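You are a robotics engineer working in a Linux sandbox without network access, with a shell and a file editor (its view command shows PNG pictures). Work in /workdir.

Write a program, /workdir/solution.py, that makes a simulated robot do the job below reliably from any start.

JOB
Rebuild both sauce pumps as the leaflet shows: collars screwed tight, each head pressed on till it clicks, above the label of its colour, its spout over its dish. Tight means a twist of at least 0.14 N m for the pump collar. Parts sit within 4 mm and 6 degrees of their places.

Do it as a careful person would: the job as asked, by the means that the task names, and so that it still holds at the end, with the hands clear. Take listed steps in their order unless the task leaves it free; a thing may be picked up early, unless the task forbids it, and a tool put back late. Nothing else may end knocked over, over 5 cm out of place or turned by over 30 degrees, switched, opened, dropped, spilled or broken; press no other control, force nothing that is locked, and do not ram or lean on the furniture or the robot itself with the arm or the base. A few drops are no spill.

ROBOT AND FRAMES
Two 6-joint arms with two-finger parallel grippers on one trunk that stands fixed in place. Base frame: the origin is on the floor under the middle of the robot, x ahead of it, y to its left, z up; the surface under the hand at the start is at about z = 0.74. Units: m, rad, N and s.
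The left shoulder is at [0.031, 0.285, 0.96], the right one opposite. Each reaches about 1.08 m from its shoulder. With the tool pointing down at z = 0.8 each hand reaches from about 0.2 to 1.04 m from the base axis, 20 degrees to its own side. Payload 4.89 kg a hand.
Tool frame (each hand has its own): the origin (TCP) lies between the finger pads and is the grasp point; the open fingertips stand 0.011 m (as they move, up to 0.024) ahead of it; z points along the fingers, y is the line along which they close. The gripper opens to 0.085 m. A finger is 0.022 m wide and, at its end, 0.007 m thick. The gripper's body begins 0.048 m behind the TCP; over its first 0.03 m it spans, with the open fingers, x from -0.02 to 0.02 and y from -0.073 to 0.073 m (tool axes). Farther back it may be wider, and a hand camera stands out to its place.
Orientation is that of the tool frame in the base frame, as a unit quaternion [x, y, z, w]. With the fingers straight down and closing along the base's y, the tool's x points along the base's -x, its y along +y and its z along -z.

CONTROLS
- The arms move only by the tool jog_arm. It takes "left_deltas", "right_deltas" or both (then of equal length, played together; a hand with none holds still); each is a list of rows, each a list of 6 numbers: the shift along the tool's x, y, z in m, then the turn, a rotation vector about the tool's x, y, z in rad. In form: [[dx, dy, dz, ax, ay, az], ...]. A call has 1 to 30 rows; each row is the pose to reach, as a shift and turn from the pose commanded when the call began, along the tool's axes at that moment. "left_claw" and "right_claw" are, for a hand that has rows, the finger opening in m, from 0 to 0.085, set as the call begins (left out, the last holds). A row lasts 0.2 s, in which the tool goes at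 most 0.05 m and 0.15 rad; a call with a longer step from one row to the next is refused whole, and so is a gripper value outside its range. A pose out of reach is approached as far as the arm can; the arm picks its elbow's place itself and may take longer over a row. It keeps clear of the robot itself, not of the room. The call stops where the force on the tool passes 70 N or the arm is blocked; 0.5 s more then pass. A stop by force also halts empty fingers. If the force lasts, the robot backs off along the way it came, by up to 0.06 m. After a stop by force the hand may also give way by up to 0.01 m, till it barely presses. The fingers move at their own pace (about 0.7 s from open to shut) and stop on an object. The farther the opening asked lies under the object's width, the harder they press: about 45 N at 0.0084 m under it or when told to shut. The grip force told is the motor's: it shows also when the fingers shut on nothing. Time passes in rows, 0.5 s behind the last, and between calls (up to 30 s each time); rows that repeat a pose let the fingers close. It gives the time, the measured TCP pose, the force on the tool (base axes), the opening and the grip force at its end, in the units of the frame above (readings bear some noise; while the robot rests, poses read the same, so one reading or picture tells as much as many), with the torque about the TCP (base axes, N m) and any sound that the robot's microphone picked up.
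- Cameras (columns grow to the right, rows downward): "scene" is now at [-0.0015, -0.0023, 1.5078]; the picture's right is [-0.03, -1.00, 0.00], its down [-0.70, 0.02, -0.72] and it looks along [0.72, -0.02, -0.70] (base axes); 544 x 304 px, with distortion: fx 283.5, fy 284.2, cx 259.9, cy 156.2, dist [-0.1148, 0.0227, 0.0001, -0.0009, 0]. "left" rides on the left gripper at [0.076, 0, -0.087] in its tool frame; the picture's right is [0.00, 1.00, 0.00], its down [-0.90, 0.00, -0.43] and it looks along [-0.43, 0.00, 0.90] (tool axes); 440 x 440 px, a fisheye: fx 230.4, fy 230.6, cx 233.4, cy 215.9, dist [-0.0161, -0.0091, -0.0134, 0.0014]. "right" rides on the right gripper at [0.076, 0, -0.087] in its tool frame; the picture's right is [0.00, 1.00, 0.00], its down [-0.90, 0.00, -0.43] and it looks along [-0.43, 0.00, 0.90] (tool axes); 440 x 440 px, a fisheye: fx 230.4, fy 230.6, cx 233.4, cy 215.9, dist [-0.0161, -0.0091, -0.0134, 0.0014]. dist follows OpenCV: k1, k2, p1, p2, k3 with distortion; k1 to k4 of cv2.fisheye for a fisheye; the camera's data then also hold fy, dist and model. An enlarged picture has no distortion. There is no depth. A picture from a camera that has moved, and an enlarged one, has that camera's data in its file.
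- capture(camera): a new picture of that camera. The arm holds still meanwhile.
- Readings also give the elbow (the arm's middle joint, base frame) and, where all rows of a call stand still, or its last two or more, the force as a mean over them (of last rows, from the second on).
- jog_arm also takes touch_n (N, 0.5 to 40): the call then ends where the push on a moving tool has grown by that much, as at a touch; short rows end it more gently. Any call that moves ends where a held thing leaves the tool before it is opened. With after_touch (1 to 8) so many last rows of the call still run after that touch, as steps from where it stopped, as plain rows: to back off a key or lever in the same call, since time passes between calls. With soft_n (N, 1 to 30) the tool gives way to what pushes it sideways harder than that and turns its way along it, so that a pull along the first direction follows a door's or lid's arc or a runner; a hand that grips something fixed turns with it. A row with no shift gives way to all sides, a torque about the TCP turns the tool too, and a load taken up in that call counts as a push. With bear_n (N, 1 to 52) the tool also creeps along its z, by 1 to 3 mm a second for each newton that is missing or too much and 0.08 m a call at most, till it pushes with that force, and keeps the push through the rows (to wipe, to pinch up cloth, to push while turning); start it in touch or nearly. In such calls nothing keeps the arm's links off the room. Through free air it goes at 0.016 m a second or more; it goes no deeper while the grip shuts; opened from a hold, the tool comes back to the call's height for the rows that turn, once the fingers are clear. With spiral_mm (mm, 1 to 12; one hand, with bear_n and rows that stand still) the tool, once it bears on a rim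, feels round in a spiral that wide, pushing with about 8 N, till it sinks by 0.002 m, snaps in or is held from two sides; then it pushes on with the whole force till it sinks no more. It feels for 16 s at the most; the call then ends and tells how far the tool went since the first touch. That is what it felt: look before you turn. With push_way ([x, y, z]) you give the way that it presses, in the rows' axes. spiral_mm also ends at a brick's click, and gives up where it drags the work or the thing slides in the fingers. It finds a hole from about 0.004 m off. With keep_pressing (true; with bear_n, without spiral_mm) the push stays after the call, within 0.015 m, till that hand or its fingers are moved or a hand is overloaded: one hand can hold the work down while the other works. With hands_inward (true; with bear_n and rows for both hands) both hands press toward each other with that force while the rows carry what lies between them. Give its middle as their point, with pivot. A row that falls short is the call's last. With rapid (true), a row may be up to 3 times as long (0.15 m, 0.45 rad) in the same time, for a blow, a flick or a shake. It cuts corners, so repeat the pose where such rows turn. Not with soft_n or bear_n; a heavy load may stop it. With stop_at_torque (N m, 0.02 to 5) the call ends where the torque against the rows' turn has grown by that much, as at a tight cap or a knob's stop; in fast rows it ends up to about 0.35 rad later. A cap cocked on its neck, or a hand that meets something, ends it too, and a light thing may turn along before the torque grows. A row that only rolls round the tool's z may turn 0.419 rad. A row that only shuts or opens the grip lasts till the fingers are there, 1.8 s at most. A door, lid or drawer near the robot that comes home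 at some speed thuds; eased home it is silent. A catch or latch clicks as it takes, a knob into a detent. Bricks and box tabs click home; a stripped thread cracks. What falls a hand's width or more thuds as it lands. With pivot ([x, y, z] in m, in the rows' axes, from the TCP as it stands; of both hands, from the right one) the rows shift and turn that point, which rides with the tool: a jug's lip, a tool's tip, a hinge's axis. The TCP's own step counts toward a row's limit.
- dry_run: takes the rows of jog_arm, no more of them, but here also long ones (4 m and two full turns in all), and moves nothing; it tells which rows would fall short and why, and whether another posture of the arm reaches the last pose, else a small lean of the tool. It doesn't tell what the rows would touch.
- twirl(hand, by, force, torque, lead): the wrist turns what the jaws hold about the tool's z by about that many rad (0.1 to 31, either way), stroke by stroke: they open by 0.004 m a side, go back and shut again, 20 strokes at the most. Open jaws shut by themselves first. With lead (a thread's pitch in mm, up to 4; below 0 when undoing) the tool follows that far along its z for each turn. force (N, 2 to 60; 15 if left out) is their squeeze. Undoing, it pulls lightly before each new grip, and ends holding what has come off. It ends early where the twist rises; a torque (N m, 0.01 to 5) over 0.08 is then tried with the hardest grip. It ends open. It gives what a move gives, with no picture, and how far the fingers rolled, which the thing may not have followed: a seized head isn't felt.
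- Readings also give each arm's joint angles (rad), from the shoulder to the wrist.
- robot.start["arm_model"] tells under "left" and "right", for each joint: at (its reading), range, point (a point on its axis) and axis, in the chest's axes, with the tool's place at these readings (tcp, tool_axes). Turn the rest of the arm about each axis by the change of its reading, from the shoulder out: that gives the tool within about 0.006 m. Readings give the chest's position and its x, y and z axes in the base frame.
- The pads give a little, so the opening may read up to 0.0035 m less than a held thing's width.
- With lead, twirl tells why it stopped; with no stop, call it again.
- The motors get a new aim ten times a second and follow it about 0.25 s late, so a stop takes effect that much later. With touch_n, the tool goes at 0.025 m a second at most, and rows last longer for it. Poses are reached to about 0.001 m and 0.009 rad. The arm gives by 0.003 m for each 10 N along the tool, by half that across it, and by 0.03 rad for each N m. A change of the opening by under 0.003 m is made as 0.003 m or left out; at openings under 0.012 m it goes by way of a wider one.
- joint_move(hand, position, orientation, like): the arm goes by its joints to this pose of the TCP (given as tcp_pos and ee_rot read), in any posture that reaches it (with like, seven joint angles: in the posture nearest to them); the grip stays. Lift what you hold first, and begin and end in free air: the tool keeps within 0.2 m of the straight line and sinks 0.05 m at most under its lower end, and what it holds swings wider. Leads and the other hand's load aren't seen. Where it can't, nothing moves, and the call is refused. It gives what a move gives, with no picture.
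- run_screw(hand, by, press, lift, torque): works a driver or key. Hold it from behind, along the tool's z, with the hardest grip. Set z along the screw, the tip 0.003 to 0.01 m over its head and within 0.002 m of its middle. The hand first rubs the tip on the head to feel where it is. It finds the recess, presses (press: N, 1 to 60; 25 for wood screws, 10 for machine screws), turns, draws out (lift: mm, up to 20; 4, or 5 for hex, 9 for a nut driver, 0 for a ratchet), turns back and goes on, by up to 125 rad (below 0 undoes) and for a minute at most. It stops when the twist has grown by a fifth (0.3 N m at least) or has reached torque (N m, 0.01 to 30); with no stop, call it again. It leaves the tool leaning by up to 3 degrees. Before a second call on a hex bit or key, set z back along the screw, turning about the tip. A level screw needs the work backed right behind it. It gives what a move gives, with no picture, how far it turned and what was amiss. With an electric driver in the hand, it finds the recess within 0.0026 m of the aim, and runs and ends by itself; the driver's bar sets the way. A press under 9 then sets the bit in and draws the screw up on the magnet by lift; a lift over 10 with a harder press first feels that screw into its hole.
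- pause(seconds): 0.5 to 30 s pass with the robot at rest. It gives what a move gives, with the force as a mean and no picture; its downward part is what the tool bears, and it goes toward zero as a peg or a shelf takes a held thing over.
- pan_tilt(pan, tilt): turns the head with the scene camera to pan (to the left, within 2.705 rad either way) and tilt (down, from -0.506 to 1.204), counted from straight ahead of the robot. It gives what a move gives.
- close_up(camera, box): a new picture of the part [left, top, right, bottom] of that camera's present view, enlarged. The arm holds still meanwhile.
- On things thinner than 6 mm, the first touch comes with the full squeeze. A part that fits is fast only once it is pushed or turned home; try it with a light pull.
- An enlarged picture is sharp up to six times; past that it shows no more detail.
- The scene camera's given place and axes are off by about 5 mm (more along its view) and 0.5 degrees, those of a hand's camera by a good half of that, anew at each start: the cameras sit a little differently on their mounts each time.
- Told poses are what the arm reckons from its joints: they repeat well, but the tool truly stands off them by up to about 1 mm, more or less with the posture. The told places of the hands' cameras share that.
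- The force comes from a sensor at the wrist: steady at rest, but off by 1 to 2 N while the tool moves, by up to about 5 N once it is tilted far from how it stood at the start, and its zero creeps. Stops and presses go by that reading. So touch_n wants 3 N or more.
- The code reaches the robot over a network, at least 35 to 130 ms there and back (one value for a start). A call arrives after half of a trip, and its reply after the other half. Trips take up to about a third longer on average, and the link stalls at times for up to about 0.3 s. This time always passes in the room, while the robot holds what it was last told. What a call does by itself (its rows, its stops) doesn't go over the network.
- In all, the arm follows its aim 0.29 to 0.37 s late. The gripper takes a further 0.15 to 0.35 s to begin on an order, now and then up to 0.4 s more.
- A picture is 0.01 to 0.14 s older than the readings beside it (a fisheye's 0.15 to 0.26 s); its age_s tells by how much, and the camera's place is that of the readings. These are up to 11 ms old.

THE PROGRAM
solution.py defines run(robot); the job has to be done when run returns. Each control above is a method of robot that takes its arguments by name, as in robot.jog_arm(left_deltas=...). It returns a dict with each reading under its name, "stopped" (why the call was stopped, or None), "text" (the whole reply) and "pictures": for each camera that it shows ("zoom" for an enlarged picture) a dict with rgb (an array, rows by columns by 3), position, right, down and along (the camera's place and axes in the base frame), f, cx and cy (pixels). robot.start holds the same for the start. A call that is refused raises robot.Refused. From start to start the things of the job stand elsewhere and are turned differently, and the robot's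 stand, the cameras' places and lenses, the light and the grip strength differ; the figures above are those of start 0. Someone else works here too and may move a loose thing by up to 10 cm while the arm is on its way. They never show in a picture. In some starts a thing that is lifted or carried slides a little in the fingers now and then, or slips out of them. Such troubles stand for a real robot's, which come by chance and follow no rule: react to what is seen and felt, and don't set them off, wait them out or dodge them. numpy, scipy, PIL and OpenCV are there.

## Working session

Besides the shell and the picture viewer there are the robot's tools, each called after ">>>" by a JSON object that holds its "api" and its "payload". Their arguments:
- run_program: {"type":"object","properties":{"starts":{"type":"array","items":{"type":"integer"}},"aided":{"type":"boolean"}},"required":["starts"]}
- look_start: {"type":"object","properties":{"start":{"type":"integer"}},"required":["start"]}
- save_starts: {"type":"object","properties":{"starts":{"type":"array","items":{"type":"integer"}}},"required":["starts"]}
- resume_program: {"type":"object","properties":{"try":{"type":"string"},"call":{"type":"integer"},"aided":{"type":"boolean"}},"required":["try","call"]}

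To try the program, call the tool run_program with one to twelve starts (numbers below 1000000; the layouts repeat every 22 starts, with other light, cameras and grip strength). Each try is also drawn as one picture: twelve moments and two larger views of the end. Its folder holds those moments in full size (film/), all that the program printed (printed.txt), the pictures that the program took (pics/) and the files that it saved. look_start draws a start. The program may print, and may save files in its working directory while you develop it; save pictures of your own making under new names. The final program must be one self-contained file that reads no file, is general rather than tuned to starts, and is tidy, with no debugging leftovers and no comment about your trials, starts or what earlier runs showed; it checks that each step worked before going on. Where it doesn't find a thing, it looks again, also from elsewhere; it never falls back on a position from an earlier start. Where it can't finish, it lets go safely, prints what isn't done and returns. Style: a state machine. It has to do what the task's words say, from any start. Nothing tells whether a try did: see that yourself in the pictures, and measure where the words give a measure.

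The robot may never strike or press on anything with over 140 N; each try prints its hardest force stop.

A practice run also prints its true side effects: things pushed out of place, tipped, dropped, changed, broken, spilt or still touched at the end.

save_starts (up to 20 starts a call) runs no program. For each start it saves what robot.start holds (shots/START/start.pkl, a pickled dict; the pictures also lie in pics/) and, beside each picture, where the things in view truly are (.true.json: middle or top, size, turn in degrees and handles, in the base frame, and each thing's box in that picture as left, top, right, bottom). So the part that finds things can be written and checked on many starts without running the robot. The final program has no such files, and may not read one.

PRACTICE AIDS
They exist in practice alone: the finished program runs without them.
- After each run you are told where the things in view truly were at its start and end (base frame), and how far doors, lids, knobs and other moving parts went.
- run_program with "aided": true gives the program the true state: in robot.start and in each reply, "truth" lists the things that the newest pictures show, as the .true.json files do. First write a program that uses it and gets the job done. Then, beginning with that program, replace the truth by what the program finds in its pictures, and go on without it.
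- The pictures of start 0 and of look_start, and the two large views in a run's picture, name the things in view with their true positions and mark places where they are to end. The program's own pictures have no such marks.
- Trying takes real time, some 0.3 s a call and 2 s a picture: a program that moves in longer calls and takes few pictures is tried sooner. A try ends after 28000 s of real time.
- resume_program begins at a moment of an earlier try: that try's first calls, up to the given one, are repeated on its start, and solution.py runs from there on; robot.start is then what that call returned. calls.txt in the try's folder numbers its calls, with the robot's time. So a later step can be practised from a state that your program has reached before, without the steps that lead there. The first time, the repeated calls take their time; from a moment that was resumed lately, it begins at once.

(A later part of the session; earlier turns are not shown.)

```bash
cd /workdir && cat src/i_job.py
```

```text
# ---------------------------------------------------------------------------------------------
# The job
# ---------------------------------------------------------------------------------------------

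State = enum.Enum("State", "CALIBRATE SURVEY CHOOSE READ_LABELS MAKE_ROOM APPROACH GRIP SLIDE CARRY AIM INSERT "
                           "RELEASE INSPECT TIGHTEN TURN PRESS RECOVER FINISH DONE")

GOOD_MATCH = 0.225
HOVER = 0.012
PINCH = 10 * MM
COLLAR_TORQUE = 0.22
THREAD_PITCH_MM = 3.0
PRESS_FORCES = (20.0, 32.0, 42.0, 50.0, 56.0)
ARM_GIVE = 0.5 * MM
MOST_TROUBLES = 14
MOST_DETOURS = 10
NUDGES = np.array([(1.5, 0), (-3, 0), (4.5, 0), (-6, 0), (3, 1.5), (0, -3)]) * MM
MOUTHS = {"stand": (0.0, 0.13), "lid": (10.8 * MM, 0.085), "barrel": (122 * MM, 0.04), "piston": (89.3 * MM, 0.05)}
LABEL = oblong((-36, 36), (-11, 11), 0, 8)[:, :3]


class Job:
    """The state machine. Each state is a method that does one step and names the next state."""

    def __init__(self, robot):
        self.robot = robot
        self.hands = {name: Hand(robot, name) for name in HANDS}
        self.world = World()
        self.planner = Planner(self.world, {name: hand.arm for name, hand in self.hands.items()})
        self.plan, self.taken, self.fastening, self.sights = None, None, None, []
        self.calibrated, self.labels_read = False, False
        self.rounds, self.troubles, self.detours, self.tries = 0, 0, 0, Counter()

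    def run(self):
        state = State.CALIBRATE
        while state is not State.DONE:
            try:
                state = getattr(self, state.name.lower())()
            except (Trouble, self.robot.Refused) as trouble:
                self.setback(trouble)
                state = State.DONE if state is State.FINISH or self.troubles > 2 * MOST_TROUBLES else State.RECOVER
        missing = [str(seat) for seat in self.world.seats if not seat.done]
        print("Not done: " + ", ".join(missing) if missing else "Both pumps are rebuilt.")

    # Helpers

    def setback(self, reason):
        """Note a step that has to be done again, with another grasp."""
        print(f"Setback: {reason}.")
        self.troubles += 1
        if self.plan:
            self.planner.failures[self.plan.hand, self.taken or self.plan.grasp] += 1
        return State.CHOOSE

    @property
    def hand(self):
        return self.hands[self.plan.hand]

    def again(self, state, limit, reason):
        """Repeat a state, unless that has been done too often for the present plan."""
        self.tries[state] += 1
        if self.tries[state] > limit:
            raise Trouble(reason)
        return state

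    def cloud(self):
        return self.world.cloud(*[self.plan.thing] if self.taken else [])

    def route(self, hand, goal):
        way = hand.name, hand.tool, goal, hand.body(), self.cloud()
        carrying = self.taken and hand is self.hand and distance(hand.tool, goal) > 0.1
        corners = carrying and self.planner.low_route(*way) or self.planner.route(*way)
        if corners is None:
            raise Trouble(f"the {hand.name} hand has no free way")
        hand.move(*corners)

    def park(self, hand):
        if not hand.is_at(park_pose(hand)):
            self.route(hand, park_pose(hand))

    def travel(self, hand, goal):
        for other in self.hands.values():
            if other is not hand:
                self.park(other)
        self.route(hand, goal)

    def sweep(self, stop):
        """Bring both hands to one of the survey's stops and tell the points that they look at."""
        stops = {hand: survey_stops(hand, self.rounds)[stop] for hand in self.hands.values()}
        stopped = jog({hand: hand.path([tool], 0.07, 0.25) for hand, (_, tool) in stops.items()}, rapid=True)["stopped"]
        if stopped:
            raise Trouble(f"the arms were stopped: {stopped}")
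        return [(hand, target) for hand, (target, _) in stops.items()]

    def look_from(self, eye, target, points, hands):
        """A picture from a given place, by the first of the hands that gets there."""
        for hand in hands:
            tool = self.planner.viewpoint(hand, eye, target)
            if tool is not None:
                self.travel(hand, tool)
                return hand.look(points)
        return None

    def look_round(self, stand):
        """Views from above of what may lie on, beside or behind the stand."""
        views = []
        for dx, dy in ((0.15, 0.1), (0.15, -0.1), (-0.05, -0.15), (-0.05, 0.15)):
            target = np.array([*stand.centre()[:2] + (dx, dy), TABLE])
            hands = sorted(self.hands.values(), key=lambda hand: length(hand.arm.base - target))
            views.append(self.look_from(target + 0.4 * UP, target - (dx / 2, dy / 2, 0), place(pose(target), circle(170, 0, 8)[:, :3]), hands))
        return [view for view in views if view]

    def find_again(self, thing, rise=0.0, fallen=False):
        """Fit a thing from where the hand is, and from other places too if it has fallen or does not show well."""
        hand, skin, things = self.hand, thing.skin(), self.world.things
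        play, rise = 4 * MM, max(rise / 2, 1.5 * MM)
        near = skin[length(skin - hand.tool[:3, 3]) < 0.16]
        views = [hand.look(near if len(near) else skin)]
        fit = locate(thing, views, things, play, rise, fallen)
        towards = unit((hand.arm.base - thing.centre()) * (1, 1, 0))
        for bearing in (0.8, -0.8):
            if fit.match < GOOD_MATCH or fallen and len(views) < 2:
                eye = thing.centre() + place(turn_z(bearing), towards) * 0.08 + UP * (0.2 + thing.kind.radius)
                view = self.look_from(eye, thing.centre(), skin, [hand])
                if view:
                    views.append(view)
                    fit = locate(thing, views, things, 1.5 * play, 2 * rise, fallen)
                    if fit.match < GOOD_MATCH:
                        fit = locate(thing, [view], things, 1.5 * play, 2 * rise, fallen)
        if fit.match < GOOD_MATCH:
            self.world.doubt(thing)
            raise Trouble(f"the {thing.kind.name} is not where it was")
        return fit.pose

    def take_grasp(self, grasp):
        self.plan = self.plan._replace(grasp=grasp)
        self.hand.load = self.plan.thing.shape.solids.moved(inverse(grasp.tool))

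    def held_pose(self):
        return self.hand.tool @ inverse(self.plan.grasp.tool)

    def grips(self):
        return self.hand.squeeze > 6.0 and abs(self.hand.width - self.plan.grasp.width) < 5 * MM

    def is_threaded(self):
        """Whether the part in the hand is down on its rod, where it may cling to the pump."""
        seat, held = self.plan.seat, self.held_pose()
        return (seat and seat.fastens() and length((held - self.plan.goal)[:2, 3]) < 0.01
                and held[2, 3] < min(seat.height + 0.02, seat.entry - 4 * MM))

    def check_grip(self):
        if not self.grips():
            raise Trouble(f"the {self.plan.thing.kind.name} is not in the fingers")

    def let_go(self):
        reply = self.hand.set_opening(self.plan.grasp.opening)
        self.hand.load, self.taken = NOTHING, None
        return reply

    def hover(self):
        """The tool pose that holds the part just above its goal."""
        plan = self.plan
        return at_height(plan.goal, (plan.seat.entry if plan.seat else plan.goal[2, 3] + 0.01) + HOVER) @ plan.grasp.tool

    def guide(self):
        """The thing that shows the way into the seat, the pose of its mouth, and how much of it to look at."""
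        seat = self.plan.seat
        thing = seat.guide.part if seat.guide else self.world.stand
        height, span = MOUTHS[thing.kind.name]
        return thing, thing.pose @ (lift(height) if seat.guide else seat.offset), span

    def sight_pose(self):
        """A pose near the hover from which the camera sees much of the guide, past the part in the hand."""
        hand, (thing, mouth, span) = self.hand, self.guide()
        points = place(thing.pose, thing.shape.edges[:, :3])
        points = points[length(points - mouth[:3, 3]) < span] + MM * UP
        fixed = solids_of(self.world.others(self.plan.thing), mouth[:3, 3], span).grown(-MM)
        hover, cloud, options = self.hover(), self.cloud(), []
        for x, y, z in itertools.product((-0.06, -0.03, 0, 0.03, 0.06), (-0.06, -0.03, 0, 0.03, 0.06), (0.01, 0.04)):
            tool = pose((x, y, z)) @ hover
            camera = tool @ hand.mount
            shown = ~(fixed + (hand.fingers() + hand.load).moved(tool).grown(2 * MM)).hide(camera[:3, 3], points)
            shown &= unit(local(camera, points))[:, 2] > 0.75
            used = sum(length(view.eye - camera[:3, 3]) < 0.035 for view in self.sights)
            options.append((2 * length((x, y, z)) + used - shown.mean(), tool, points[shown]))
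        for _, tool, shown in sorted(options, key=lambda option: option[0]):
            if len(shown) and self.planner.is_clear(hand.name, [tool], hand.body(), cloud, 8 * MM):
                return tool, shown
        raise Trouble(f"there is no view of the {thing.kind.name}")

    def measure_grasp(self, view):
        """Fit the part in the fingers: as last known, or else slid along the pads and swung between them."""
        hand, grasp, kind = self.hand, copy.copy(self.plan.grasp), self.plan.thing.kind
        pivot = hand.tool @ lift(fingertips(grasp.width) - 8 * MM)
        spin = 0.008 if kind.period == ROUND or kind.name == "lid" else 0.04
        best, needed = None, GOOD_MATCH
        for start, play, swing in ((grasp, 0.7 * MM, 0.004), (self.taken, 2.5 * MM, 0.05), (self.taken, 6 * MM, 0.2)):
            fit = fit_kind(kind, hand.tool @ inverse(start.tool), [view], (play, 0.3 * MM, play, 0.006, swing, spin),
                           pivot, NOTHING, max(3 * MM, 2.5 * play))
            if fit.match >= needed:
                best, needed = fit, fit.match + 0.08
        if best:
            grasp.tool = inverse(best.pose) @ hand.tool
            self.take_grasp(grasp)

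    def measure_guide(self):
        """Fit the guide to the sights taken and set the goal over its mouth; False if it does not show."""
        thing, mouth, span = self.guide()
        around = solids_of(self.world.others(thing, self.plan.thing), mouth[:3, 3], span)
        sway = 0.03 if thing.kind.name == "piston" else 0.003
        spin = 0.0 if thing.kind.period == ROUND else 0.03
        guess = turned_about(mouth[:3, 3], between(thing.pose[:3, 2], UP)) @ thing.pose
        guess = at_height(guess, self.plan.seat.guide.height if self.plan.seat.guide else TABLE)
        fit = Fit(thing.shape, guess, self.sights, (2.5 * MM, 2.5 * MM, 0.7 * MM, sway, sway, spin), mouth, around)
        if fit.match < GOOD_MATCH:
            return False
        if thing is self.world.stand:
            self.world.move_stand(fit.pose)
        thing.pose = fit.pose
        plan, mouth = self.plan, self.guide()[1]
        keyed = thing if plan.thing.kind.name == "barrel" else self.world.stand
        twist = wrap(heading(keyed.pose) - heading(plan.goal), plan.thing.kind.period) if plan.thing.kind.period else 0.0
        self.plan = plan._replace(goal=pose((*mouth[:2, 3], plan.seat.height)) @ turn_z(heading(plan.goal) + twist))
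        return True

    # States

    def calibrate(self):
        """Find each camera's true place on its hand from the edges of the open fingers."""
        views = {hand: [] for hand in self.hands.values()}
        for stop in (1, 0):
            for hand, _ in self.sweep(stop):
                if hand.width < WIDE_OPEN - MM:
                    hand.set_opening(WIDE_OPEN)
                for side in (1, -1):
                    views[hand].append(View(hand.picture(place(hand.tool, PAD_EDGES[:, :3] * (1, side, 1)), 0.015), hand.mount))
        self.rounds += 1
        for hand in views:
            rough = Fit(OPEN_PADS, np.eye(4), views[hand], (3 * MM, 3 * MM, 4 * MM, 0.005, 0.005, 0.005), hand.mount, reach=10 * MM)
            fine = Fit(OPEN_PADS, rough.pose, views[hand], (3 * MM, 3 * MM, 4 * MM, 0.015, 0.015, 0.015), reach=1.5 * MM)
            if fine.match < GOOD_MATCH:
                raise Trouble(f"the {hand.name} camera does not show its fingers well")
            hand.mount = inverse(fine.pose) @ hand.mount
        self.calibrated, self.rounds = True, 0
        return State.SURVEY

    def survey(self):
        """Look over the whole table and find all that is not yet in its seat."""
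        world = self.world
        for hand in self.hands.values() if world.things else ():
            self.park(hand)
        views = [hand.look(target[None], 0.185) for stop in range(8) for hand, target in self.sweep(stop)]
        self.rounds += 1
        views += self.look_round(world.stand) if world.fallen else []
        search = Search(views, (0.5, -0.78), (1.3, 0.78))
        world.top = search.table_top()
        known = []
        if world.seated():
            fit = locate(world.stand, views, world.things, 3 * MM)
            found = [fit] if fit.match >= GOOD_MATCH else search.find(KINDS["stand"], [], 1, world)
            if not found:
                raise Trouble("the stand is not to be seen")
            world.move_stand(found[0].pose)
            known = [world.stand, *world.seated()]
        for kind in KINDS.values():
            number = kind.number - sum(thing.kind is kind for thing in known)
            known += search.find(kind, known, number, world) if number else []
        if not any(thing.kind.name == "stand" for thing in known):
            raise Trouble("the stand is not to be seen")
        world.things = known
        for seat, part in itertools.product(world.waiting(), world.loose()):
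            if seat.fastens() and part.kind is seat.kind and world.sits_in(part, seat):
                seat.part = part
        return State.CHOOSE

    def choose(self):
        """Decide on the next move, in the order of the leaflet."""
        world, planner = self.world, self.planner
        waiting = world.waiting()
        if not waiting or self.troubles > MOST_TROUBLES:
            return State.FINISH
        loose = [seat for seat in waiting if seat.part]
        if not planner.works_at(world.stand.pose) and not world.seated():
            self.plan = planner.stand_move()
        elif not self.labels_read:
            return State.READ_LABELS
        else:
            self.plan = planner.fastening(loose[0]) if loose else planner.next_move(waiting)
        self.detours = 0 if self.plan and self.plan.seat else self.detours + 1
        if self.detours > MOST_DETOURS:
            self.setback(f"the {waiting[0]} comes no nearer to its place")
        self.fastening = self.plan.thing if self.plan and loose else None
        self.tries.clear()
        return State.APPROACH if self.plan else State.MAKE_ROOM

    def make_room(self):
        """No grasp will do. If a second search agrees on a part's place, pull the stand away from it or push it clear."""
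        world, waiting = self.world, self.world.waiting()
        parts = [part for part in world.loose() if any(part.kind is seat.kind for seat in waiting)]
        for part in (part for part in parts if world.trust(part) < 0):
            if world.stand.solids().gap(part.skin(), 0.12) < 0.12:
                self.plan = self.planner.stand_move(part)
            if self.plan:
                return State.APPROACH
            stroke = self.planner.shove(part)
            if stroke:
                hand = self.hands[stroke.hand]
                hand.set_opening(0.0)
                self.travel(hand, backed(stroke.start))
                hand.feel(stroke.start, stroke.end)
                hand.move(backed(hand.tool))
                return State.SURVEY
        world.doubt(*parts)
        world.fallen.update(seat.kind for seat in waiting)
        raise Trouble(f"there is no way to fit the {waiting[0]}")

    def read_labels(self):
        """Look at the stand's front and give the red head to the pump with the red label."""
        stand = self.world.stand
        labels = {side: place(stand.pose @ pose(np.array([56 * side, -31, 75]) * MM) @ turn_x(QUARTER), LABEL) for side in (1, -1)}
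        hands = sorted(self.hands.values(), key=lambda hand: length(hand.arm.base - stand.centre()))
        for eye in place(stand.pose, [(x, y, 0.34) for y in (-0.16, -0.12, -0.09) for x in (0, 0.06, -0.06)]):
            view = self.look_from(eye, stand.centre(), stand.skin(), hands)
            if view:
                fit = locate(stand, [view], self.world.things, 4 * MM)
                if fit.match < GOOD_MATCH:
                    raise Trouble("the stand is not where it was")
                self.world.move_stand(fit.pose)
                redness = {side: np.median(view.sample(view.image, points[None])[0] @ (1, -1, 0)) for side, points in labels.items()}
                if abs(redness[1] - redness[-1]) > 0.3:
                    for seat in (seat for seat in self.world.seats if seat.step == HEAD_STEP):
                        seat.kind = KINDS["red head" if redness[seat.side] > redness[-seat.side] else "cream head"]
                    self.labels_read = True
                    return State.CHOOSE
        raise Trouble("the labels cannot be read")

    def approach(self):
        """Stop short of the thing and measure its place from there."""
        plan, hand = self.plan, self.hand
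        if hand.width > plan.grasp.opening + 3 * MM:
            hand.set_opening(plan.grasp.opening)
        self.travel(hand, backed(plan.thing.pose @ plan.grasp.tool))
        if hand.width < plan.grasp.opening - 2 * MM:
            hand.set_opening(plan.grasp.opening)
        found = self.find_again(plan.thing, fallen=plan.thing.kind in self.world.fallen and plan.thing in self.world.loose())
        if plan.thing is self.world.stand:
            self.world.move_stand(found)
        plan.thing.pose = found
        if self.planner.picker(plan.thing).cost(plan.hand, plan.grasp) == math.inf:
            return State.CHOOSE
        if distance(hand.tool, backed(found @ plan.grasp.tool)) > 0.015:
            self.route(hand, backed(found @ plan.grasp.tool))
        return State.GRIP

    def spout_error(self):
        return wrap(heading(self.world.stand.pose) - heading(self.plan.thing.pose))

    def grip(self):
        """Feel down to the thing and close the fingers on it, no further than a firm grip needs."""
        plan, hand = self.plan, self.hand
        tool = plan.thing.pose @ plan.grasp.tool
        if hand.feel(backed(tool), tool) and length(hand.tool[:3, 3] - tool[:3, 3]) > 2 * MM:
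            hand.move(backed(hand.tool, 0.03))
            return self.again(State.APPROACH, 1, f"the fingers meet something near the {plan.thing.kind.name}")
        if plan.seat and plan.seat.part and plan.thing.kind.name == "collar":
            return State.TIGHTEN
        hand.set_opening(max(0.0, plan.grasp.width - PINCH))
        self.check_grip()
        if plan.thing is self.world.stand:
            return State.SLIDE
        if plan.seat and plan.seat.part:
            return State.TURN
        self.taken = plan.grasp
        self.take_grasp(plan.grasp)
        hand.move(self.planner.lift_off(hand.name, hand.tool, hand.body(), self.cloud()))
        return State.CARRY

    def slide(self):
        """Pull the stand along the table."""
        hand, stand = self.hand, self.world.stand
        start, shift = hand.tool, (self.plan.goal[:3, 3] - stand.pose[:3, 3]) * (1, 1, 0)
        jog({hand: hand.path([pose(shift) @ start], 0.008)})
        self.world.move_stand(hand.tool @ inverse(start) @ stand.pose)
        self.let_go()
        hand.move(backed(hand.tool))
        return State.SURVEY

    def carry(self):
        """Bring the part near its goal and look at the seat."""
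        self.check_grip()
        self.sights = []
        if self.plan.seat:
            self.sight()
        return State.AIM

    def sight(self):
        hand = self.hand
        for _ in range(3):
            tool, points = self.sight_pose()
            self.travel(hand, tool)
            self.check_grip()
            self.sights.append(hand.look(points))
            self.sights[-1].blockers += hand.load.moved(hand.tool)
            if self.measure_guide():
                return
        raise Trouble(f"the place for the {self.plan.seat} is not to be seen")

    def aim(self):
        """Hold the part over its goal and measure how it sits in the fingers."""
        hand = self.hand
        self.travel(hand, self.hover())
        self.check_grip()
        points = place(self.held_pose(), self.plan.thing.shape.skin)
        view = hand.look(np.vstack([points, self.guide()[1][:3, 3]]) if self.plan.seat else points)
        self.measure_grasp(view)
        if self.plan.seat:
            view.blockers += hand.load.moved(hand.tool)
            self.sights = self.sights[:1] + [view]
            self.measure_guide()
        return State.INSERT if hand.is_at(self.hover()) else self.again(State.AIM, 4, "the part does not stay put in the fingers")

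    def insert(self):
        """Lower the part until it rests, giving way to what pushes it aside."""
        plan, hand = self.plan, self.hand
        seat, rest = plan.seat, plan.goal[2, 3]
        height = let_go_height(seat, plan.goal, plan.goal @ plan.grasp.tool, plan.grasp.width) if seat else rest
        depth = height - 4 * MM if height == rest else height
        corners = [self.hover(), at_height(plan.goal, depth) @ plan.grasp.tool]
        before, nudges = hand.force, iter(NUDGES)
        across = unit(hand.tool[:3, 1] * (1, 1, 0))
        for _ in range(len(NUDGES) + 1):
            hand.feel(*corners)
            self.check_grip()
            if self.held_pose()[2, 3] < height + (2.2 * MM if seat else 6 * MM):
                return State.PRESS if seat and seat.step == HEAD_STEP else State.RELEASE
            push = (hand.force - before) * (1, 1, 0)
            aside = pose(unit(push) * 0.7 * MM if length(push) > 1.0 else next(nudges, (0, 0)) @ np.array([np.cross(UP, across), across]))
            raised = lift(2 * MM) @ hand.tool
            corners = [raised, aside @ raised, aside @ lift(depth - self.held_pose()[2, 3]) @ hand.tool]
        if self.is_threaded():
            return State.PRESS if seat.step == HEAD_STEP else State.RELEASE
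        hand.move(at_height(hand.tool, self.hover()[2, 3]))
        return self.again(State.CARRY, 2, f"the {plan.thing.kind.name} does not go down")

    def press(self):
        """Push the head down its rod, harder by stages, until it clicks."""
        hand, seat = self.hand, self.plan.seat
        rest, down = hand.force[2], -hand.tool[2, :3] * (0.67, 0.67, 1.0)

        def push(force):
            goal = hand.tool @ pose(down * ARM_GIVE * (force + rest - hand.force[2]))
            return jog({hand: hand.path([goal], 2 * MM)})["text"]

        for force in PRESS_FORCES:
            if "snap" in push(force) or self.held_pose()[2, 3] < seat.home + MM:
                push(PRESS_FORCES[0])
                break
        push(1.0)
        return State.RELEASE

    def turn(self):
        """Turn a head that is on its rod until the spout is over the dish."""
        self.hand.move(turned_about(self.plan.thing.pose[:3, 3], turn_z(self.spout_error())) @ self.hand.tool)
        return State.PRESS

    def tighten(self):
        """Screw the collar down until it takes the twist; back it off if it binds too early."""
        hand, seat = self.hand, self.plan.seat
        if seat.fastened:
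            hand.read(self.robot.twirl(hand=hand.name, by=-3.0, force=30.0, lead=-THREAD_PITCH_MM))
        seat.fastened = False
        for _ in range(3):
            if not seat.fastened:
                reply = self.robot.twirl(hand=hand.name, by=18.0, force=15.0, torque=COLLAR_TORQUE, lead=THREAD_PITCH_MM)
                hand.read(reply)
                seat.fastened = "torque asked" in (reply["stopped"] or "")
        seat.part.pose = at_height(seat.part.pose, seat.home)
        hand.move(backed(hand.tool))
        return State.INSPECT

    def release(self):
        plan, hand = self.plan, self.hand
        falls = plan.thing.kind.name in IN_BORE or not self.grips()
        plan.thing.pose = at_height(self.held_pose(), plan.goal[2, 3]) if falls else self.held_pose()
        if plan.seat:
            plan.seat.part = plan.thing
        self.let_go()
        hand.move(backed(hand.tool))
        if is_upright(plan.goal):
            return State.INSPECT
        self.world.fallen.add(plan.thing.kind)
        return State.SURVEY

    def inspect(self):
        """See that the part has stayed where it was put, and whether it is home."""
        part, seat = self.plan.thing, self.plan.seat
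        if seat is None:
            part.pose = self.find_again(part)
            return State.CHOOSE
        seat.part = None
        if part.kind.name in IN_BORE:
            if not self.shows_in_bore(seat):
                self.world.fallen.add(part.kind)
                raise Trouble(f"the {seat} is not in the barrel")
            seat.done = True
        else:
            try:
                part.pose = self.find_again(part, seat.height - seat.home)
            except Trouble:
                self.world.fallen.add(part.kind)
                raise
            if not self.world.sits_in(part, seat):
                return self.setback(f"the {seat} sits askew")
            seat.done = (part.pose[2, 3] < seat.home + 4.5 * MM and (seat.step != COLLAR_STEP or seat.fastened)
                         and (seat.step != HEAD_STEP or abs(self.spout_error()) < 0.065))
        seat.part = part
        if seat.done:
            self.troubles = 0
        return State.CHOOSE if seat.done or part is not self.fastening else self.setback(f"the {seat} is not home")

    def shows_in_bore(self, seat):
        """Look down the barrel. Its floor is black; the ball lights up the middle and the spring then hides the rest."""
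        mouth = seat.guide.part.pose @ lift(MOUTHS["barrel"][0])
        hands = sorted(self.hands.values(), key=lambda hand: hand is not self.hand)
        view = self.look_from(mouth[:3, 3] + 0.13 * UP, mouth[:3, 3], mouth[None, :3, 3], hands)
        if view is None:
            raise Trouble("there is no view down the barrel")
        floor = pose((*mouth[:2, 3], TABLE + 45 * MM))
        middle, ring = (np.median(view.sample(view.image, place(floor, circle(radius, 0, 32)[None, :, :3]))) for radius in (4, 11))
        return (middle - ring > 0.35) == (seat.kind.name == "ball")

    def recover(self):
        """Empty the hand safely, then look at everything anew or give up."""
        if self.plan:
            plan, hand = self.plan, self.hand
            hand.read(self.robot.pause(seconds=1.0))
            if self.taken and self.grips() and not self.is_threaded():
                self.tries[State.RECOVER] += 1
                if self.tries[State.RECOVER] <= 2:
                    self.tries = Counter({State.RECOVER: self.tries[State.RECOVER]})
                    held = Picker([plan.grasp], lambda name, _: 0.0 if name == plan.hand else math.inf)
                    elsewhere = self.planner.to_table(plan.thing, held) if self.tries[State.RECOVER] > 1 else None
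                    self.plan = elsewhere or plan._replace(goal=plan.thing.pose, seat=None)
                    return State.CARRY
                hand.feel(lift(TABLE - hand.body().moved(hand.tool).bottom()) @ hand.tool, force=4.0)
            if self.taken:
                self.world.fallen.add(plan.thing.kind)
                if plan.seat and length((self.held_pose() - plan.goal)[:2, 3]) < 0.01:
                    return State.RELEASE
            self.let_go()
            self.plan = None
            if hand.body().moved(hand.tool).gap(self.cloud(), 0.02) < 0.02:
                hand.move(backed(hand.tool))
        if self.troubles > MOST_TROUBLES:
            return State.FINISH
        return State.SURVEY if self.calibrated else State.CALIBRATE

    def finish(self):
        for hand in self.hands.values():
            self.park(hand)
        return State.DONE


def run(robot):
    Job(robot).run()
```

```bash
cd /workdir && sed -n 1,330p src/g_plan.py
```

```text
# ---------------------------------------------------------------------------------------------
# How the parts are held and where they go
# ---------------------------------------------------------------------------------------------

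class Grip(NamedTuple):
    """A place to hold a thing, in millimetres: the point between the pads, the width there, how
    far the fingertips pass that point, and the directions that the hand may face. The pads close
    across the thing's axis, or else on its two ends."""
    point: tuple
    width: float
    bite: float
    spins: tuple = tuple(np.arange(24) * FULL / 24)
    cost: float = 0.0
    on_ends: bool = False


ACROSS_Y, ACROSS_X = (0.0, HALF), (QUARTER, -QUARTER)
FALLEN_ONLY = 1.0
HEAD_GRIPS = [Grip((0, 0, 38), 40, 7), Grip((0, 0, 41.5), 40, 5, cost=0.3), Grip((0, 0, 8), 22, 6, cost=FALLEN_ONLY),
              Grip((0, 0, 23), 46, 7, cost=FALLEN_ONLY, on_ends=True)]
GRIPS = {
    "stand": [Grip((0, y, 94), 20, 12, ACROSS_X) for y in (10, 36, 62)]
    + [Grip((x, y, 94), 9, 12, ACROSS_Y, 0.3) for x in (-56, -36, 36, 56) for y in (-26.5, 98.5)]
    + [Grip((x, y, 94), 10, 12, ACROSS_X, 0.3) for x in (-107, 107) for y in (15, 45)]
    + [Grip((x, 36, 119), 48, 6.5, ACROSS_Y) for x in (-56, 56)],
    "dish": [Grip((0, 0, 15), 52, 9), Grip((0, 0, 5), 48, 4, cost=FALLEN_ONLY)],
    "lid": [Grip((0, 0, 19.5), 48, 6.5, ACROSS_Y)] + [Grip((0, y, 19.5), 40, 6.5, ACROSS_X, 1.5) for y in (-21.5, 21.5)],
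    "barrel": [Grip((0, 0, 110), 30, 12), Grip((0, 0, 114), 30, 8, cost=0.15), Grip((0, 0, 60), 31, 10, cost=FALLEN_ONLY)],
    "ball": [Grip((0, 0, 8), 16, 5.5)],
    "spring": [Grip((0, 0, 41), 22.5, 9), Grip((0, 0, 25), 50, 6, cost=FALLEN_ONLY, on_ends=True)],
    "piston": [Grip((0, 0, 75), 12, 13), Grip((0, 0, 45), 12, 8, cost=0.6)],
    "collar": [Grip((0, 0, 10.5), 42, 7), Grip((0, 0, 5), 42, 4, cost=FALLEN_ONLY),
               Grip((0, 0, 8.7), 17.4, 8, cost=FALLEN_ONLY, on_ends=True)],
    "red head": HEAD_GRIPS,
    "cream head": HEAD_GRIPS,
}
FINGER_ROOM = 12 * MM
STAND_OFF = 0.05
RIM = 143 * MM
LID_STEP, COLLAR_STEP, HEAD_STEP = 3, 8, 9
IN_BORE = ("ball", "spring")
LIFT = 0.035


class Grasp:
    """A tool pose in a thing's frame: a grip, turned about the thing's axis and pitched about the closing line."""

    def __init__(self, kind, grip, spin, pitch, bite, slide):
        self.kind, self.pitch, self.width = kind, pitch, grip.width * MM
        self.opening = self.width + FINGER_ROOM
        self.pivot = pose(np.multiply(grip.point, MM)) @ turn_z(spin)
        self.tool = (self.pivot @ turn_y(pitch) @ POINTING_DOWN @ turn_z(QUARTER * grip.on_ends)
                     @ pose((slide * MM, 0, bite * MM - fingertips(self.width))))
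        self.cost = grip.cost + 1.6 * abs(pitch) + 0.05 * abs(slide) + 0.1 * (grip.bite - bite)

    def fits(self):
        """Whether the fingers meet the thing with their pads alone."""
        skin = local(self.tool, self.kind.shape.skin)
        return gripper(self.opening).gap(skin, 2 * MM) > 1.5 * MM and gripper(self.width + 2 * MM).gap(skin, 2 * MM) > 0.2 * MM


@functools.lru_cache(maxsize=None)
def grasps(kind, upright):
    """The grasps for a thing that stands, or for one that does not; cheapest first."""
    pitches = (0.17, 0.35, 0.52, 0.7, 0.87, 1.05) if upright else (0.35, 0.52, 0.7, 0.87, 1.05, 1.3, 1.57, 1.9, 2.2, 2.4, 2.6)
    grips = [grip for grip in GRIPS[kind.name] if grip.cost != FALLEN_ONLY or not upright]
    found = [Grasp(kind, grip, spin, sign * pitch, bite, slide) for grip in grips for spin in grip.spins
             for pitch in ((QUARTER,) if grip.on_ends else pitches) for sign in (1, -1)
             for bite, slide in ((grip.bite, 0), (grip.bite, 5), (grip.bite, -5), (4, 6), (4, -6))]
    found += [Grasp(kind, grip, spin, 0.0, grip.bite, 0) for grip in grips if not grip.on_ends for spin in grip.spins]
    return sorted(found, key=lambda grasp: grasp.cost)


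class Seat:
    """Where a part belongs on the stand; heights are given in millimetres over the table.

    The part comes in from above at the entry and rests at the height; one that is screwed or
    pressed on goes down further, to its home. The guide is the seat whose part shows the way
    in. Without one the stand does.
    """

    def __init__(self, step, name, side, y, entry, height, home=None, guide=None):
        self.step, self.kind, self.side, self.guide = step, KINDS[name], side, guide
        self.offset = pose(np.array([56 * side, y, height]) * MM)
        self.entry, self.height, self.home = (TABLE + level * MM for level in (entry, height, home or height))
        self.part, self.fastened, self.done = None, False, False

    def fastens(self):
        return self.home < self.height

    def __str__(self):
        return f"{self.kind.name} of the {'right' if self.side > 0 else 'left'} pump"


def pump_seats(side):
    """One pump's seats, numbered by the leaflet's steps. The head's colour waits for the label."""
    lid = Seat(LID_STEP, "lid", side, 36, 105, 98)
    barrel = Seat(4, "barrel", side, 36, 124, 21, guide=lid)
    piston = Seat(7, "piston", side, 36, 143, 95, guide=barrel)
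    return [Seat(2, "dish", side, -66.5, 105, 12), lid, barrel, Seat(5, "ball", side, 36, 143, 27, guide=barrel),
            Seat(6, "spring", side, 36, 143, 45, guide=barrel), piston,
            Seat(COLLAR_STEP, "collar", side, 36, 184, 138, 130, piston), Seat(HEAD_STEP, "cream head", side, 36, 184, 177.5, 170, piston)]


class World:
    """What is known of the table top and the things on it. Fallen kinds may be found any way up."""

    def __init__(self):
        self.things, self.doubted, self.fallen, self.top = [], [], set(), None
        self.seats = sorted(pump_seats(-1) + pump_seats(1), key=lambda seat: seat.step)

    @property
    def stand(self):
        return next(thing for thing in self.things if thing.kind.name == "stand")

    def waiting(self):
        """The seats of the leaflet's next step that are not done."""
        seats = [seat for seat in self.seats if not seat.done]
        return [seat for seat in seats if seat.step == seats[0].step]

    def seated(self):
        return [seat.part for seat in self.seats if seat.part]

    def loose(self):
        return [thing for thing in self.things if thing.kind.name in GRIPS and thing not in [self.stand, *self.seated()]]

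    def others(self, *without):
        return [thing for thing in self.things if thing not in without]

    def cloud(self, *without):
        return np.concatenate([thing.skin() for thing in self.others(*without)] + [np.zeros((0, 3))])

    def hints(self, kind):
        """Poses that are worth a look for a kind: where it was last, and the free seats that it may have dropped into."""
        seats = [seat for seat in self.waiting() if seat.kind is kind and not seat.part and kind.name not in IN_BORE]
        return ([thing.pose for thing in self.loose() if thing.kind is kind]
                + [at_height(self.stand.pose @ seat.offset, height) for seat in seats for height in {seat.height, seat.home}])

    def sits_in(self, part, seat):
        """Whether a part is in a seat, though perhaps not yet home."""
        axis, play = (seat.guide.part.pose, 6 * MM) if seat.guide else (self.stand.pose @ seat.offset, 4 * MM)
        return (length((part.pose - axis)[:2, 3]) < play and lean(part.pose) < (0.2 if seat.fastens() else 0.09)
                and part.pose[2, 3] < (seat.entry + 2 * MM if seat.fastens() else seat.height + 4.5 * MM))

    def doubt(self, *things):
        """Note things that were not as the search had them; if that happens again, they may lie any way up."""
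        for thing in things:
            if any(other.kind is thing.kind for other in self.doubted):
                self.fallen.add(thing.kind)
            self.doubted.append(copy.copy(thing))

    def trust(self, thing):
        """A credit for turning up as it was seen before, a debit for where it was sought in vain."""
        seen, doubted = (sum(other.kind is thing.kind and length(other.centre() - thing.centre()) < 0.008
                             and abs(lean(other.pose) - lean(thing.pose)) < 0.5 for other in others)
                         for others in (self.things, self.doubted))
        return -0.08 * doubted if doubted else 0.04 * seen

    def move_stand(self, at):
        change = at @ inverse(self.stand.pose)
        for thing in [self.stand, *self.seated()]:
            thing.pose = rigid(change @ thing.pose)


# ---------------------------------------------------------------------------------------------
# Planning
# ---------------------------------------------------------------------------------------------

class Plan(NamedTuple):
    """Take a thing from where it is to a goal pose: in a seat, or else on the table."""
    cost: float
    thing: Thing
    hand: str
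    grasp: Grasp
    goal: np.ndarray
    seat: Seat = None


class Stroke(NamedTuple):
    """Push a thing along the table with the shut fingers, from one tool pose to another."""
    hand: str
    start: np.ndarray
    end: np.ndarray


class Picker(NamedTuple):
    """The grasps on offer, cheapest first, and what each costs for a hand."""
    grasps: list
    cost: object


def backed(tool, distance=STAND_OFF):
    return tool @ lift(-distance)


def at_height(at, height):
    return lift(height - at[2, 3]) @ at


def distance(start, goal):
    """How far apart two poses are, with a turn counted by the arc at a finger's length."""
    return length(goal[:3, 3] - start[:3, 3]) + 0.1 * length(rotation_vector(inverse(start) @ goal))


def headings(period):
    return [turn_z(angle) for angle in np.arange(0, FULL - 0.01, period or FULL / 24)]


def let_go_height(seat, goal, tool, width):
    """The seat's height, unless the fingers have to stop above the barrel's rim."""
    if seat.guide is None or seat.guide.kind.name != "barrel":
        return seat.height
    return max(seat.height, TABLE + RIM + 2 * MM + goal[2, 3] - gripper(width).moved(tool).bottom())


class Planner:
    """Chooses grasps, places and routes that the arms can reach and that keep clear of things."""

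    def __init__(self, world, arms):
        self.world, self.arms = world, arms
        self.failures = Counter()

    def gap(self, hand, tool, body, cloud, limit):
        return (body.moved(tool) + self.arms[hand].links(tool)).gap(cloud, limit)

    def crowding(self, hand, tools, opening, cloud):
        """A cost for passing near things; infinite for touching them."""
        gap = 8 * MM
        for tool in tools:
            gap = min(gap, self.gap(hand, tool, gripper(opening) + CAMERA_BODY, cloud, gap))
            if gap < 1.4 * MM:
                return math.inf
        return 1.5 * (1 - gap / (8 * MM)) ** 2

    def stop_cost(self, hand, grasp, tool, floor, rise, cloud, flattest=0.4):
        """The cost of standing at a tool pose and of leaving it, both straight up and backwards."""
        if tool[2, 2] > -flattest:
            return math.inf
        cost = max(self.arms[hand].strain(at) for at in (tool, backed(tool), lift(rise) @ tool))
        headroom = (gripper(grasp.width) + CAMERA_BODY).moved(tool).bottom() - floor
        if cost == math.inf or headroom < MM or not grasp.fits:
            return math.inf
        cost += 0.5 * max(0.0, 0.8 + tool[2, 2]) + max(0.0, 2 - headroom / MM)
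        tools = [tool, backed(tool, STAND_OFF / 2), backed(tool), lift(rise / 2) @ tool, lift(rise) @ tool]
        return cost + self.crowding(hand, tools, grasp.opening, cloud)

    def picker(self, thing):
        """The ways to take hold of a thing where it is."""
        floor = thing.solids().bottom()
        cloud = self.world.cloud(thing)
        cloud = cloud[cloud[:, 2] > floor + 2 * MM]
        around = solids_of(self.world.others(thing), thing.centre(), 0.15)

        @functools.lru_cache(maxsize=None)
        def cost(hand, grasp):
            tool = thing.pose @ grasp.tool
            total = self.stop_cost(hand, grasp, tool, floor, LIFT, cloud)
            if total < math.inf:
                total += 2 * around.hide((backed(tool) @ CAMERA)[:3, 3], thing.skin()[::25] + 3 * MM * UP).mean()
            return grasp.cost + total + 0.5 * self.failures[hand, grasp]
        return Picker(grasps(thing.kind, is_upright(thing.pose)), cost)

    def carry(self, thing, picker, goals, seat=None, steepest=math.pi, bound=math.inf):
        """The cheapest way to take a thing to one of the goal poses."""
        riders = self.world.seated() if thing is self.world.stand else []
        cloud, known, best = self.world.cloud(thing, *riders), {}, None
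        for grasp in picker.grasps:
            if grasp.cost + 0.2 >= bound:
                break
            for hand in HANDS if abs(grasp.pitch) <= steepest else ():
                for goal in goals if picker.cost(hand, grasp) + 0.1 < bound else ():
                    tool = goal @ grasp.tool
                    key = hand, (np.round(tool, 4) + 0.0).tobytes()
                    if key not in known:
                        drop = let_go_height(seat, goal, tool, grasp.width) - goal[2, 3] if seat else 0.0
                        rise = seat.entry + 0.012 - goal[2, 3] - drop if seat else LIFT
                        known[key] = self.stop_cost(hand, grasp, lift(drop) @ tool, TABLE, rise, cloud)
                    if picker.cost(hand, grasp) + known[key] < bound:
                        bound = picker.cost(hand, grasp) + known[key]
                        best = Plan(bound, thing, hand, grasp, goal, seat)
        return best

    def to_seat(self, part, picker, seat, bound=math.inf):
        goals = [self.world.stand.pose @ seat.offset @ turn for turn in headings(part.kind.period)]
        return self.carry(part, picker, goals, seat, 0.4 if seat.kind.name in ("dish", "collar") else 0.55, bound)

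    def spots(self, part, keep_clear, border=0.08):
        """Free places on the table, the roomiest and most central first, and clear of its edge if possible."""
        grid = np.array([(x, y) for x in np.arange(0.56, 0.95, 0.015) for y in np.arange(-0.62, 0.62, 0.015)])
        room = cKDTree(np.concatenate([self.world.cloud(part), *keep_clear])[:, :2]).query(grid)[0]
        inside = np.array([inset(self.world.top, point) for point in grid])
        cost = (np.maximum(0.075 - room, 0) * 25 + np.maximum(border - inside, 0) * 15 + np.abs(grid[:, 1]) * 1.5
                + np.maximum(grid[:, 0] - 0.72, 0) * 4)
        chosen = []
        for index in np.argsort(cost):
            if room[index] > 0.036 and inside[index] > 0.035 and all(length(grid[index] - spot) > 0.06 for spot in chosen):
                chosen.append(grid[index])
        return chosen

    def to_table(self, part, picker, keep_clear=(), seats=(), may_lie=True):
        """Stand a part on the table, from where it can go to one of the seats; else lay it where it can be stood up."""
        cloud = np.concatenate([self.world.cloud(part), *keep_clear])
        if is_upside_down(part.pose):
            return self.turn_over(part, picker, cloud, self.spots(part, keep_clear, 0.13)[:8])
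        standing = headings(ROUND)
        lying = pose((*-part.centre()[:2], -part.solids().bottom())) @ part.pose
        lying = [turn_z(math.pi + angle - math.atan2(lying[1, 2], lying[0, 2])) @ lying for angle in (0, 0.5, -0.5, 1, -1)]
        spots = [spot for spot in self.spots(part, keep_clear, 0.08 if is_upright(part.pose) else 0.12)
                 if length(spot - part.pose[:2, 3]) > 0.04 or not is_upright(part.pose)][:14 if may_lie else 4]
        for rests in [standing] + [lying] * (may_lie and not is_upright(part.pose)):
            for spot in spots:
                goals = [goal for goal in (pose((*spot, TABLE)) @ rest for rest in rests)
                         if part.shape.solids.moved(goal).gap(cloud, 0.012) >= 0.012
                         and inset(self.world.top, place(goal, part.kind.centre)) > 0.03]
                plan = self.carry(part, picker, goals)
                if plan and (not seats or self.leads_on(plan, seats)):
                    return plan
        return None

    def turn_over(self, part, picker, cloud, spots):
        """Bring a part that is upside down so far round that it tips on to its foot or its side when let go."""
        picks = sorted(((picker.cost(hand, grasp), hand, grasp) for grasp in picker.grasps for hand in HANDS),
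                       key=lambda pick: pick[0])
        tilt, best = 0.95 if part.kind.period == ROUND else 1.4, None
        for spot in spots:
            for (cost, hand, grasp), turn in itertools.product(picks[:150], headings(ROUND)[::2]):
                goal = pose((*spot, 0)) @ turn @ turn_y(-math.copysign(tilt, grasp.pitch)) @ inverse(grasp.pivot)
                foot = part.shape.solids.moved(goal).bottom()
                fall = max(0.0, foot + 8 * MM - (gripper(grasp.opening) + CAMERA_BODY).moved(goal @ grasp.tool).bottom())
```

```bash
cd /workdir && sed -n 330,541p src/g_plan.py
```

```text
                fall = max(0.0, foot + 8 * MM - (gripper(grasp.opening) + CAMERA_BODY).moved(goal @ grasp.tool).bottom())
                goal, cost = lift(TABLE + fall - foot) @ goal, cost + 50 * fall
                if cost < (best.cost if best else math.inf) and part.shape.solids.moved(goal).gap(cloud, 0.02) >= 0.02:
                    cost += self.stop_cost(hand, grasp, goal @ grasp.tool, TABLE, LIFT, cloud, flattest=0.05)
                    if cost < (best.cost if best else math.inf):
                        best = Plan(cost, part, hand, grasp, goal)
            if best:
                return best
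        return None

    def leads_on(self, plan, seats):
        """Whether a part could go on towards one of the seats from a plan's goal."""
        part, before = plan.thing, plan.thing.pose
        part.pose = plan.goal
        picker = self.picker(part)
        onward = (any(self.to_seat(part, picker, seat, 3.0) for seat in seats)
                  or not is_upright(part.pose) and self.to_table(part, picker, seats=seats, may_lie=False))
        part.pose = before
        return bool(onward)

    def covers(self, part):
        """The loose things that hang over a part."""
        lifted = [part.solids().moved(lift(height)).grown(-MM) for height in (0.01, 0.025, 0.04)]
        return [other for other in self.world.loose() if other is not part
                and min(solids.gap(other.skin(), MM) for solids in lifted) < 0]

    def clear_away(self, parts, keep_clear):
        for part in parts:
            plan = None if self.covers(part) else self.to_table(part, self.picker(part), keep_clear)
            if plan:
                return plan
        covering = [other for part in parts for other in self.covers(part) if other not in parts]
        return self.clear_away(covering + parts, keep_clear) if covering else None

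    def next_move(self, seats):
        """The best move towards filling one of the seats: direct, by way of the table, or clearing the way."""
        parts = [part for part in self.world.loose() if any(seat.kind is part.kind for seat in seats)]
        for part in parts:
            if part.kind.name == "spring" and part.pose[:3, 2] @ unit(part.centre() * (1, 1, 0)) > 0.3:
                part.pose = part.pose @ turned_about(part.kind.centre, turn_y(HALF))
        pickers = {part: self.picker(part) for part in parts if not self.covers(part)}
        best = None
        for (part, picker), seat in itertools.product(pickers.items(), seats):
            if seat.kind is part.kind:
                best = self.to_seat(part, picker, seat, best.cost if best else 4.0) or best
        for part, picker in pickers.items():
            best = best or self.to_table(part, picker, seats=[seat for seat in seats if seat.kind is part.kind])
        for part in parts:
            near = [other for other in self.world.loose() if other is not part
                    and part.solids().gap(other.skin(), 0.1) < 0.1]
            near.sort(key=lambda other: (other not in self.covers(part), part.solids().gap(other.skin(), 0.1)))
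            best = best or self.clear_away(near, [part.skin() + (dx, dy, 0) for dx in (-0.04, 0.04) for dy in (-0.04, 0.04)])
        return best

    def stroke(self, part, shift, cloud):
        """The steepest way for shut fingers to push a part along by a shift."""
        body, solids, skin, way = gripper(0.0) + CAMERA_BODY, part.solids(), part.skin(), unit(shift)
        height = solids.bottom() + 3 * MM
        behind = (*part.centre()[:2], height + 5 * MM) - np.outer(np.arange(0, 0.1, 0.002), way)
        contact = behind[np.flatnonzero(solids.distance(behind) < 6 * MM).max(initial=0)]
        for tilt, bearing, roll in itertools.product((0.0, 0.3, 0.55, 0.8, 1.0), headings(FULL / 12), headings(FULL / 12)):
            start = pose(contact - (0.016 + 0.03 * tilt) * way) @ bearing @ turn_y(tilt) @ roll @ POINTING_DOWN
            start = backed(start, fingertips(0.0))
            start = lift(height - body.moved(start).bottom()) @ start
            descent = [backed(start, back) for back in (STAND_OFF, STAND_OFF / 2, 0.0)]
            sweep = [pose(shift * share) @ start for share in np.linspace(0.2, 1, 5)]
            for hand in HANDS:
                if (self.is_clear(hand, descent + sweep + [backed(sweep[-1])], body, cloud, 2 * MM)
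                        and self.is_clear(hand, descent, body, skin, 3 * MM)):
                    return Stroke(hand, start, sweep[-1])
        return None

    def shove(self, part):
        """A push that brings a part which cannot be gripped further into the open."""
        solids, centre, cloud = part.solids(), part.centre(), self.world.cloud(part)
        cloud = cloud[cloud[:, 2] > solids.bottom() + 3 * MM]
        tall = cKDTree(cloud[cloud[:, 2] > TABLE + 0.06, :2])
        room = solids.gap(cloud, 4 * MM) - 3 * MM

        def cost(point):
            return (10 * max(0.0, 0.1 - tall.query(point[:2])[0]) + 4 * max(0.0, point[0] - 0.8)
                    + 15 * max(0.0, 0.09 - inset(self.world.top, point)))

        shifts = [turn[:3, 0] * span for turn in headings(ROUND) for span in (0.05, 0.09, 0.13)]
        for shift in sorted(shifts, key=lambda shift: cost(centre + shift) + 2 * length(shift)):
            if (solids.bottom() < TABLE + 0.02 and cost(centre + shift) < cost(centre) + 0.1
                    and all(solids.gap(cloud - shift * share, 4 * MM) > room for share in np.linspace(0.15, 1, 7))):
                stroke = self.stroke(part, shift, cloud)
                if stroke:
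                    return stroke
        return None

    def fastening(self, seat):
        """The easiest grasp on a part that sits in its seat; a collar is taken from straight above."""
        picker = self.picker(seat.part)
        plans = [Plan(picker.cost(hand, grasp), seat.part, hand, grasp, seat.part.pose, seat)
                 for grasp in picker.grasps if abs(grasp.pitch) <= 0.55 * (seat.step == HEAD_STEP) for hand in HANDS]
        return min((plan for plan in plans if plan.cost < math.inf), key=lambda plan: plan.cost, default=None)

    def viewpoint(self, hand, eye, target):
        """The easiest tool pose that brings a hand's camera to the eye and the target into its view."""
        cloud, best = self.world.cloud(), None
        facing = pose(eye) @ between(-UP, target - eye) @ POINTING_DOWN
        for spin, ahead in itertools.product(np.arange(24) * FULL / 24, (0.0, 0.2, 0.4)):
            tool = facing @ turn_z(spin) @ turn_x(-ahead) @ inverse(hand.mount)
            cost = hand.arm.strain(tool) + 2 * (1 + tool[2, 2]) + 0.1 * length(rotation_vector(inverse(hand.tool) @ tool))
            if cost < (best[0] if best else math.inf) and self.is_clear(hand.name, [tool], hand.body(), cloud, 0.012):
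                best = cost, tool

    def works_at(self, stand):
        """Whether some hand can point straight down at each dish and pump of a stand."""
        stops = [(side * 56 * MM, y * MM, z * MM) for side in (1, -1) for y, z in ((-66.5, 145), (36, 232))]
        return all(any(arm.strain(pose(point) @ POINTING_DOWN, 0.36) < math.inf for arm in self.arms.values())
                   for point in place(stand, stops))

    def stand_move(self, away_from=None):
        """The shortest slide that brings the stand within reach, and away from a part that lies too close to it.

        Parts in its way are moved first. Once the lids cover its walls, it is pulled by the tabs of one.
        """
        world, stand, loose = self.world, self.world.stand, self.world.loose()
        block = box((-112, 112), (-103, 103), (0, 105)).moved(stand.pose)
        fixed = world.cloud(stand, *loose, *world.seated())
        shifts = [np.array([x, y, 0.0]) for x in np.arange(-0.24, 0.06, 0.01) for y in np.arange(-0.2, 0.201, 0.01)]
        if away_from:
            skin = away_from.skin()
            room = block.gap(skin, 0.2) + 0.06
            shifts = [shift for shift in shifts if block.gap(skin - shift, room) >= room]
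        shifts = [shift for shift in shifts
                  if inset(world.top, stand.pose[:3, 3] + shift) > 0.105 and self.works_at(pose(shift) @ stand.pose)]
        options = []
        for shift in sorted(shifts, key=length)[:160:2]:
            swept = sum((block.moved(pose(shift * share)) for share in (0.2, 0.4, 0.6, 0.8, 1)), NOTHING)
            if swept.gap(fixed, 0.01) >= block.gap(fixed, 0.01):
                blockers = [part for part in loose if swept.gap(part.skin(), 0.012) < block.gap(part.skin(), 0.012)]
                options.append((length(shift) + 0.03 * len(blockers), shift, swept, blockers))
        picker, covered = self.picker(stand), world.waiting()[0].step > LID_STEP
        for _, shift, swept, blockers in sorted(options, key=lambda option: option[0])[:12]:
            def pull_cost(hand, grasp):
                lever = np.cross(place(stand.pose, grasp.pivot[:3, 3] - (0, 0.02, 0)) - stand.pose[:3, 3], unit(shift))[2]
                return picker.cost(hand, grasp) + 15 * abs(lever) if (grasp.width > 0.04) == covered else math.inf
            plan = (self.clear_away(blockers, [swept.grown(0.02).skin(0.015)]) if blockers
                    else self.carry(stand, Picker(picker.grasps, pull_cost), [pose(shift) @ stand.pose], steepest=0.9))
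            if plan:
                return plan
        return None

    def is_clear(self, hand, path, body, cloud, margin):
        return (all(self.arms[hand].strain(tool, 0.2) < math.inf for tool in path)
                and all(self.gap(hand, tool, body, cloud, margin) >= margin and body.moved(tool).bottom() > TABLE + margin
                        for tool in path))

    def slack(self, hand, tool, body, cloud):
        """The margin that can be asked for on the way to or from a tight place."""
        return min(4 * MM, self.gap(hand, tool, body, cloud, 5 * MM) - MM, body.moved(tool).bottom() - TABLE - MM)

    def is_passable(self, hand, start, corners, goal, body, cloud, margin):
        """Whether the way through the corners keeps the margin, and its first and last leg what they can of it."""
        line = self.arms[hand].line
        across = corners[:1] + [tool for leg in zip(corners, corners[1:]) for tool in line(*leg, 0.03)]
        return (self.is_clear(hand, across, body, cloud, margin)
                and self.is_clear(hand, line(start, corners[0], 0.015), body, cloud, self.slack(hand, start, body, cloud))
                and self.is_clear(hand, line(corners[-1], goal, 0.015)[:-1], body, cloud, self.slack(hand, goal, body, cloud)))

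    def route(self, hand, start, goal, body, cloud):
        """Corners of a way to the goal: straight if that is free, else up, across and down."""
        arm = self.arms[hand]
        slack = min(self.slack(hand, end, body, cloud) for end in (start, goal))
        margin = min(0.018, slack + 0.08 * max(0.0, distance(start, goal) - 0.03))
        if self.is_clear(hand, arm.line(start, goal, 0.02), body, cloud, margin):
            return [goal]
        vias = itertools.product(np.arange(0, 0.3, 0.03), (0, 0.04, 0.09, 0.16))
        for rise, pull in sorted(vias, key=lambda via: via[0] + 2 * via[1]):
            corners = []
            for end in (start, goal):
                inward = unit((arm.base - end[:3, 3]) * (1, 1, 0))
                corner = at_height(end, max(start[2, 3], goal[2, 3]) + rise)
                corners.append(pose(inward * pull) @ corner if arm.solve(corner)[2] < 0.8 else corner)
            if self.is_passable(hand, start, corners, goal, body, cloud, 0.018):
                return corners + [goal]
        return None

    def lift_off(self, hand, tool, body, cloud):
        """Where to lift a load to: out of what it sits in, and inward if it is near the table's edge."""
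        point, top = tool[:3, 3], self.world.top
        inward = unit(np.array([inset(top, point + step) - inset(top, point - step) for step in 0.05 * np.eye(3)]))
        slanted = pose(LIFT * UP + inward * np.clip(0.1 - inset(top, point), 0, 0.045)) @ tool
        if self.is_clear(hand, self.arms[hand].line(tool, slanted, 0.012), body, cloud, 4 * MM):
            return slanted
        lifted = [lift(height) @ tool for height in np.arange(LIFT, 0.15, 0.02)]
        return next((at for at in lifted if self.is_clear(hand, [at], body, cloud, 2 * MM)), lifted[0])

    def low_route(self, hand, start, goal, body, cloud):
        """A way for a load that keeps it low and away from the table's edge, so that a slip does little harm."""
        straight = [start] + self.arms[hand].line(start, goal, 0.028)
        aside = np.cross(UP, unit((goal - start)[:3, 3] * (1, 1, 0)))
        best, least = None, math.inf
        for detour in (0.0, 0.05, -0.05, 0.1, -0.1, 0.16, -0.16):
            way = [pose(aside * detour * math.sin(angle)) @ tool
                   for tool, angle in zip(straight, np.linspace(0, math.pi, len(straight)))]
            way = [lift(TABLE + LIFT - body.moved(tool).bottom()) @ tool for tool in way]
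            rises = [next((rise for rise in np.linspace(0, 0.54, 14) ** 2
                           if self.is_clear(hand, [lift(rise) @ tool], body, cloud, 0.022)), 1.0) for tool in way]
            rises = grey_closing(maximum_filter1d(rises, 3), 5)
            way = [lift(rise) @ tool for rise, tool in zip(rises, way)]
            points = np.array([tool[:3, 3] for tool in way])
            exposure = 1 + 4 * np.clip(1 - np.array([inset(self.world.top, point) for point in points]) / 0.15, 0, 2)
            risk = ((LIFT + rises) * exposure)[1:] @ (length(np.diff(points, axis=0)) + 0.005)
            if risk < least and self.is_passable(hand, start, way, goal, body, cloud, 8 * MM):
                best, least = way + [goal], risk
        return best
```

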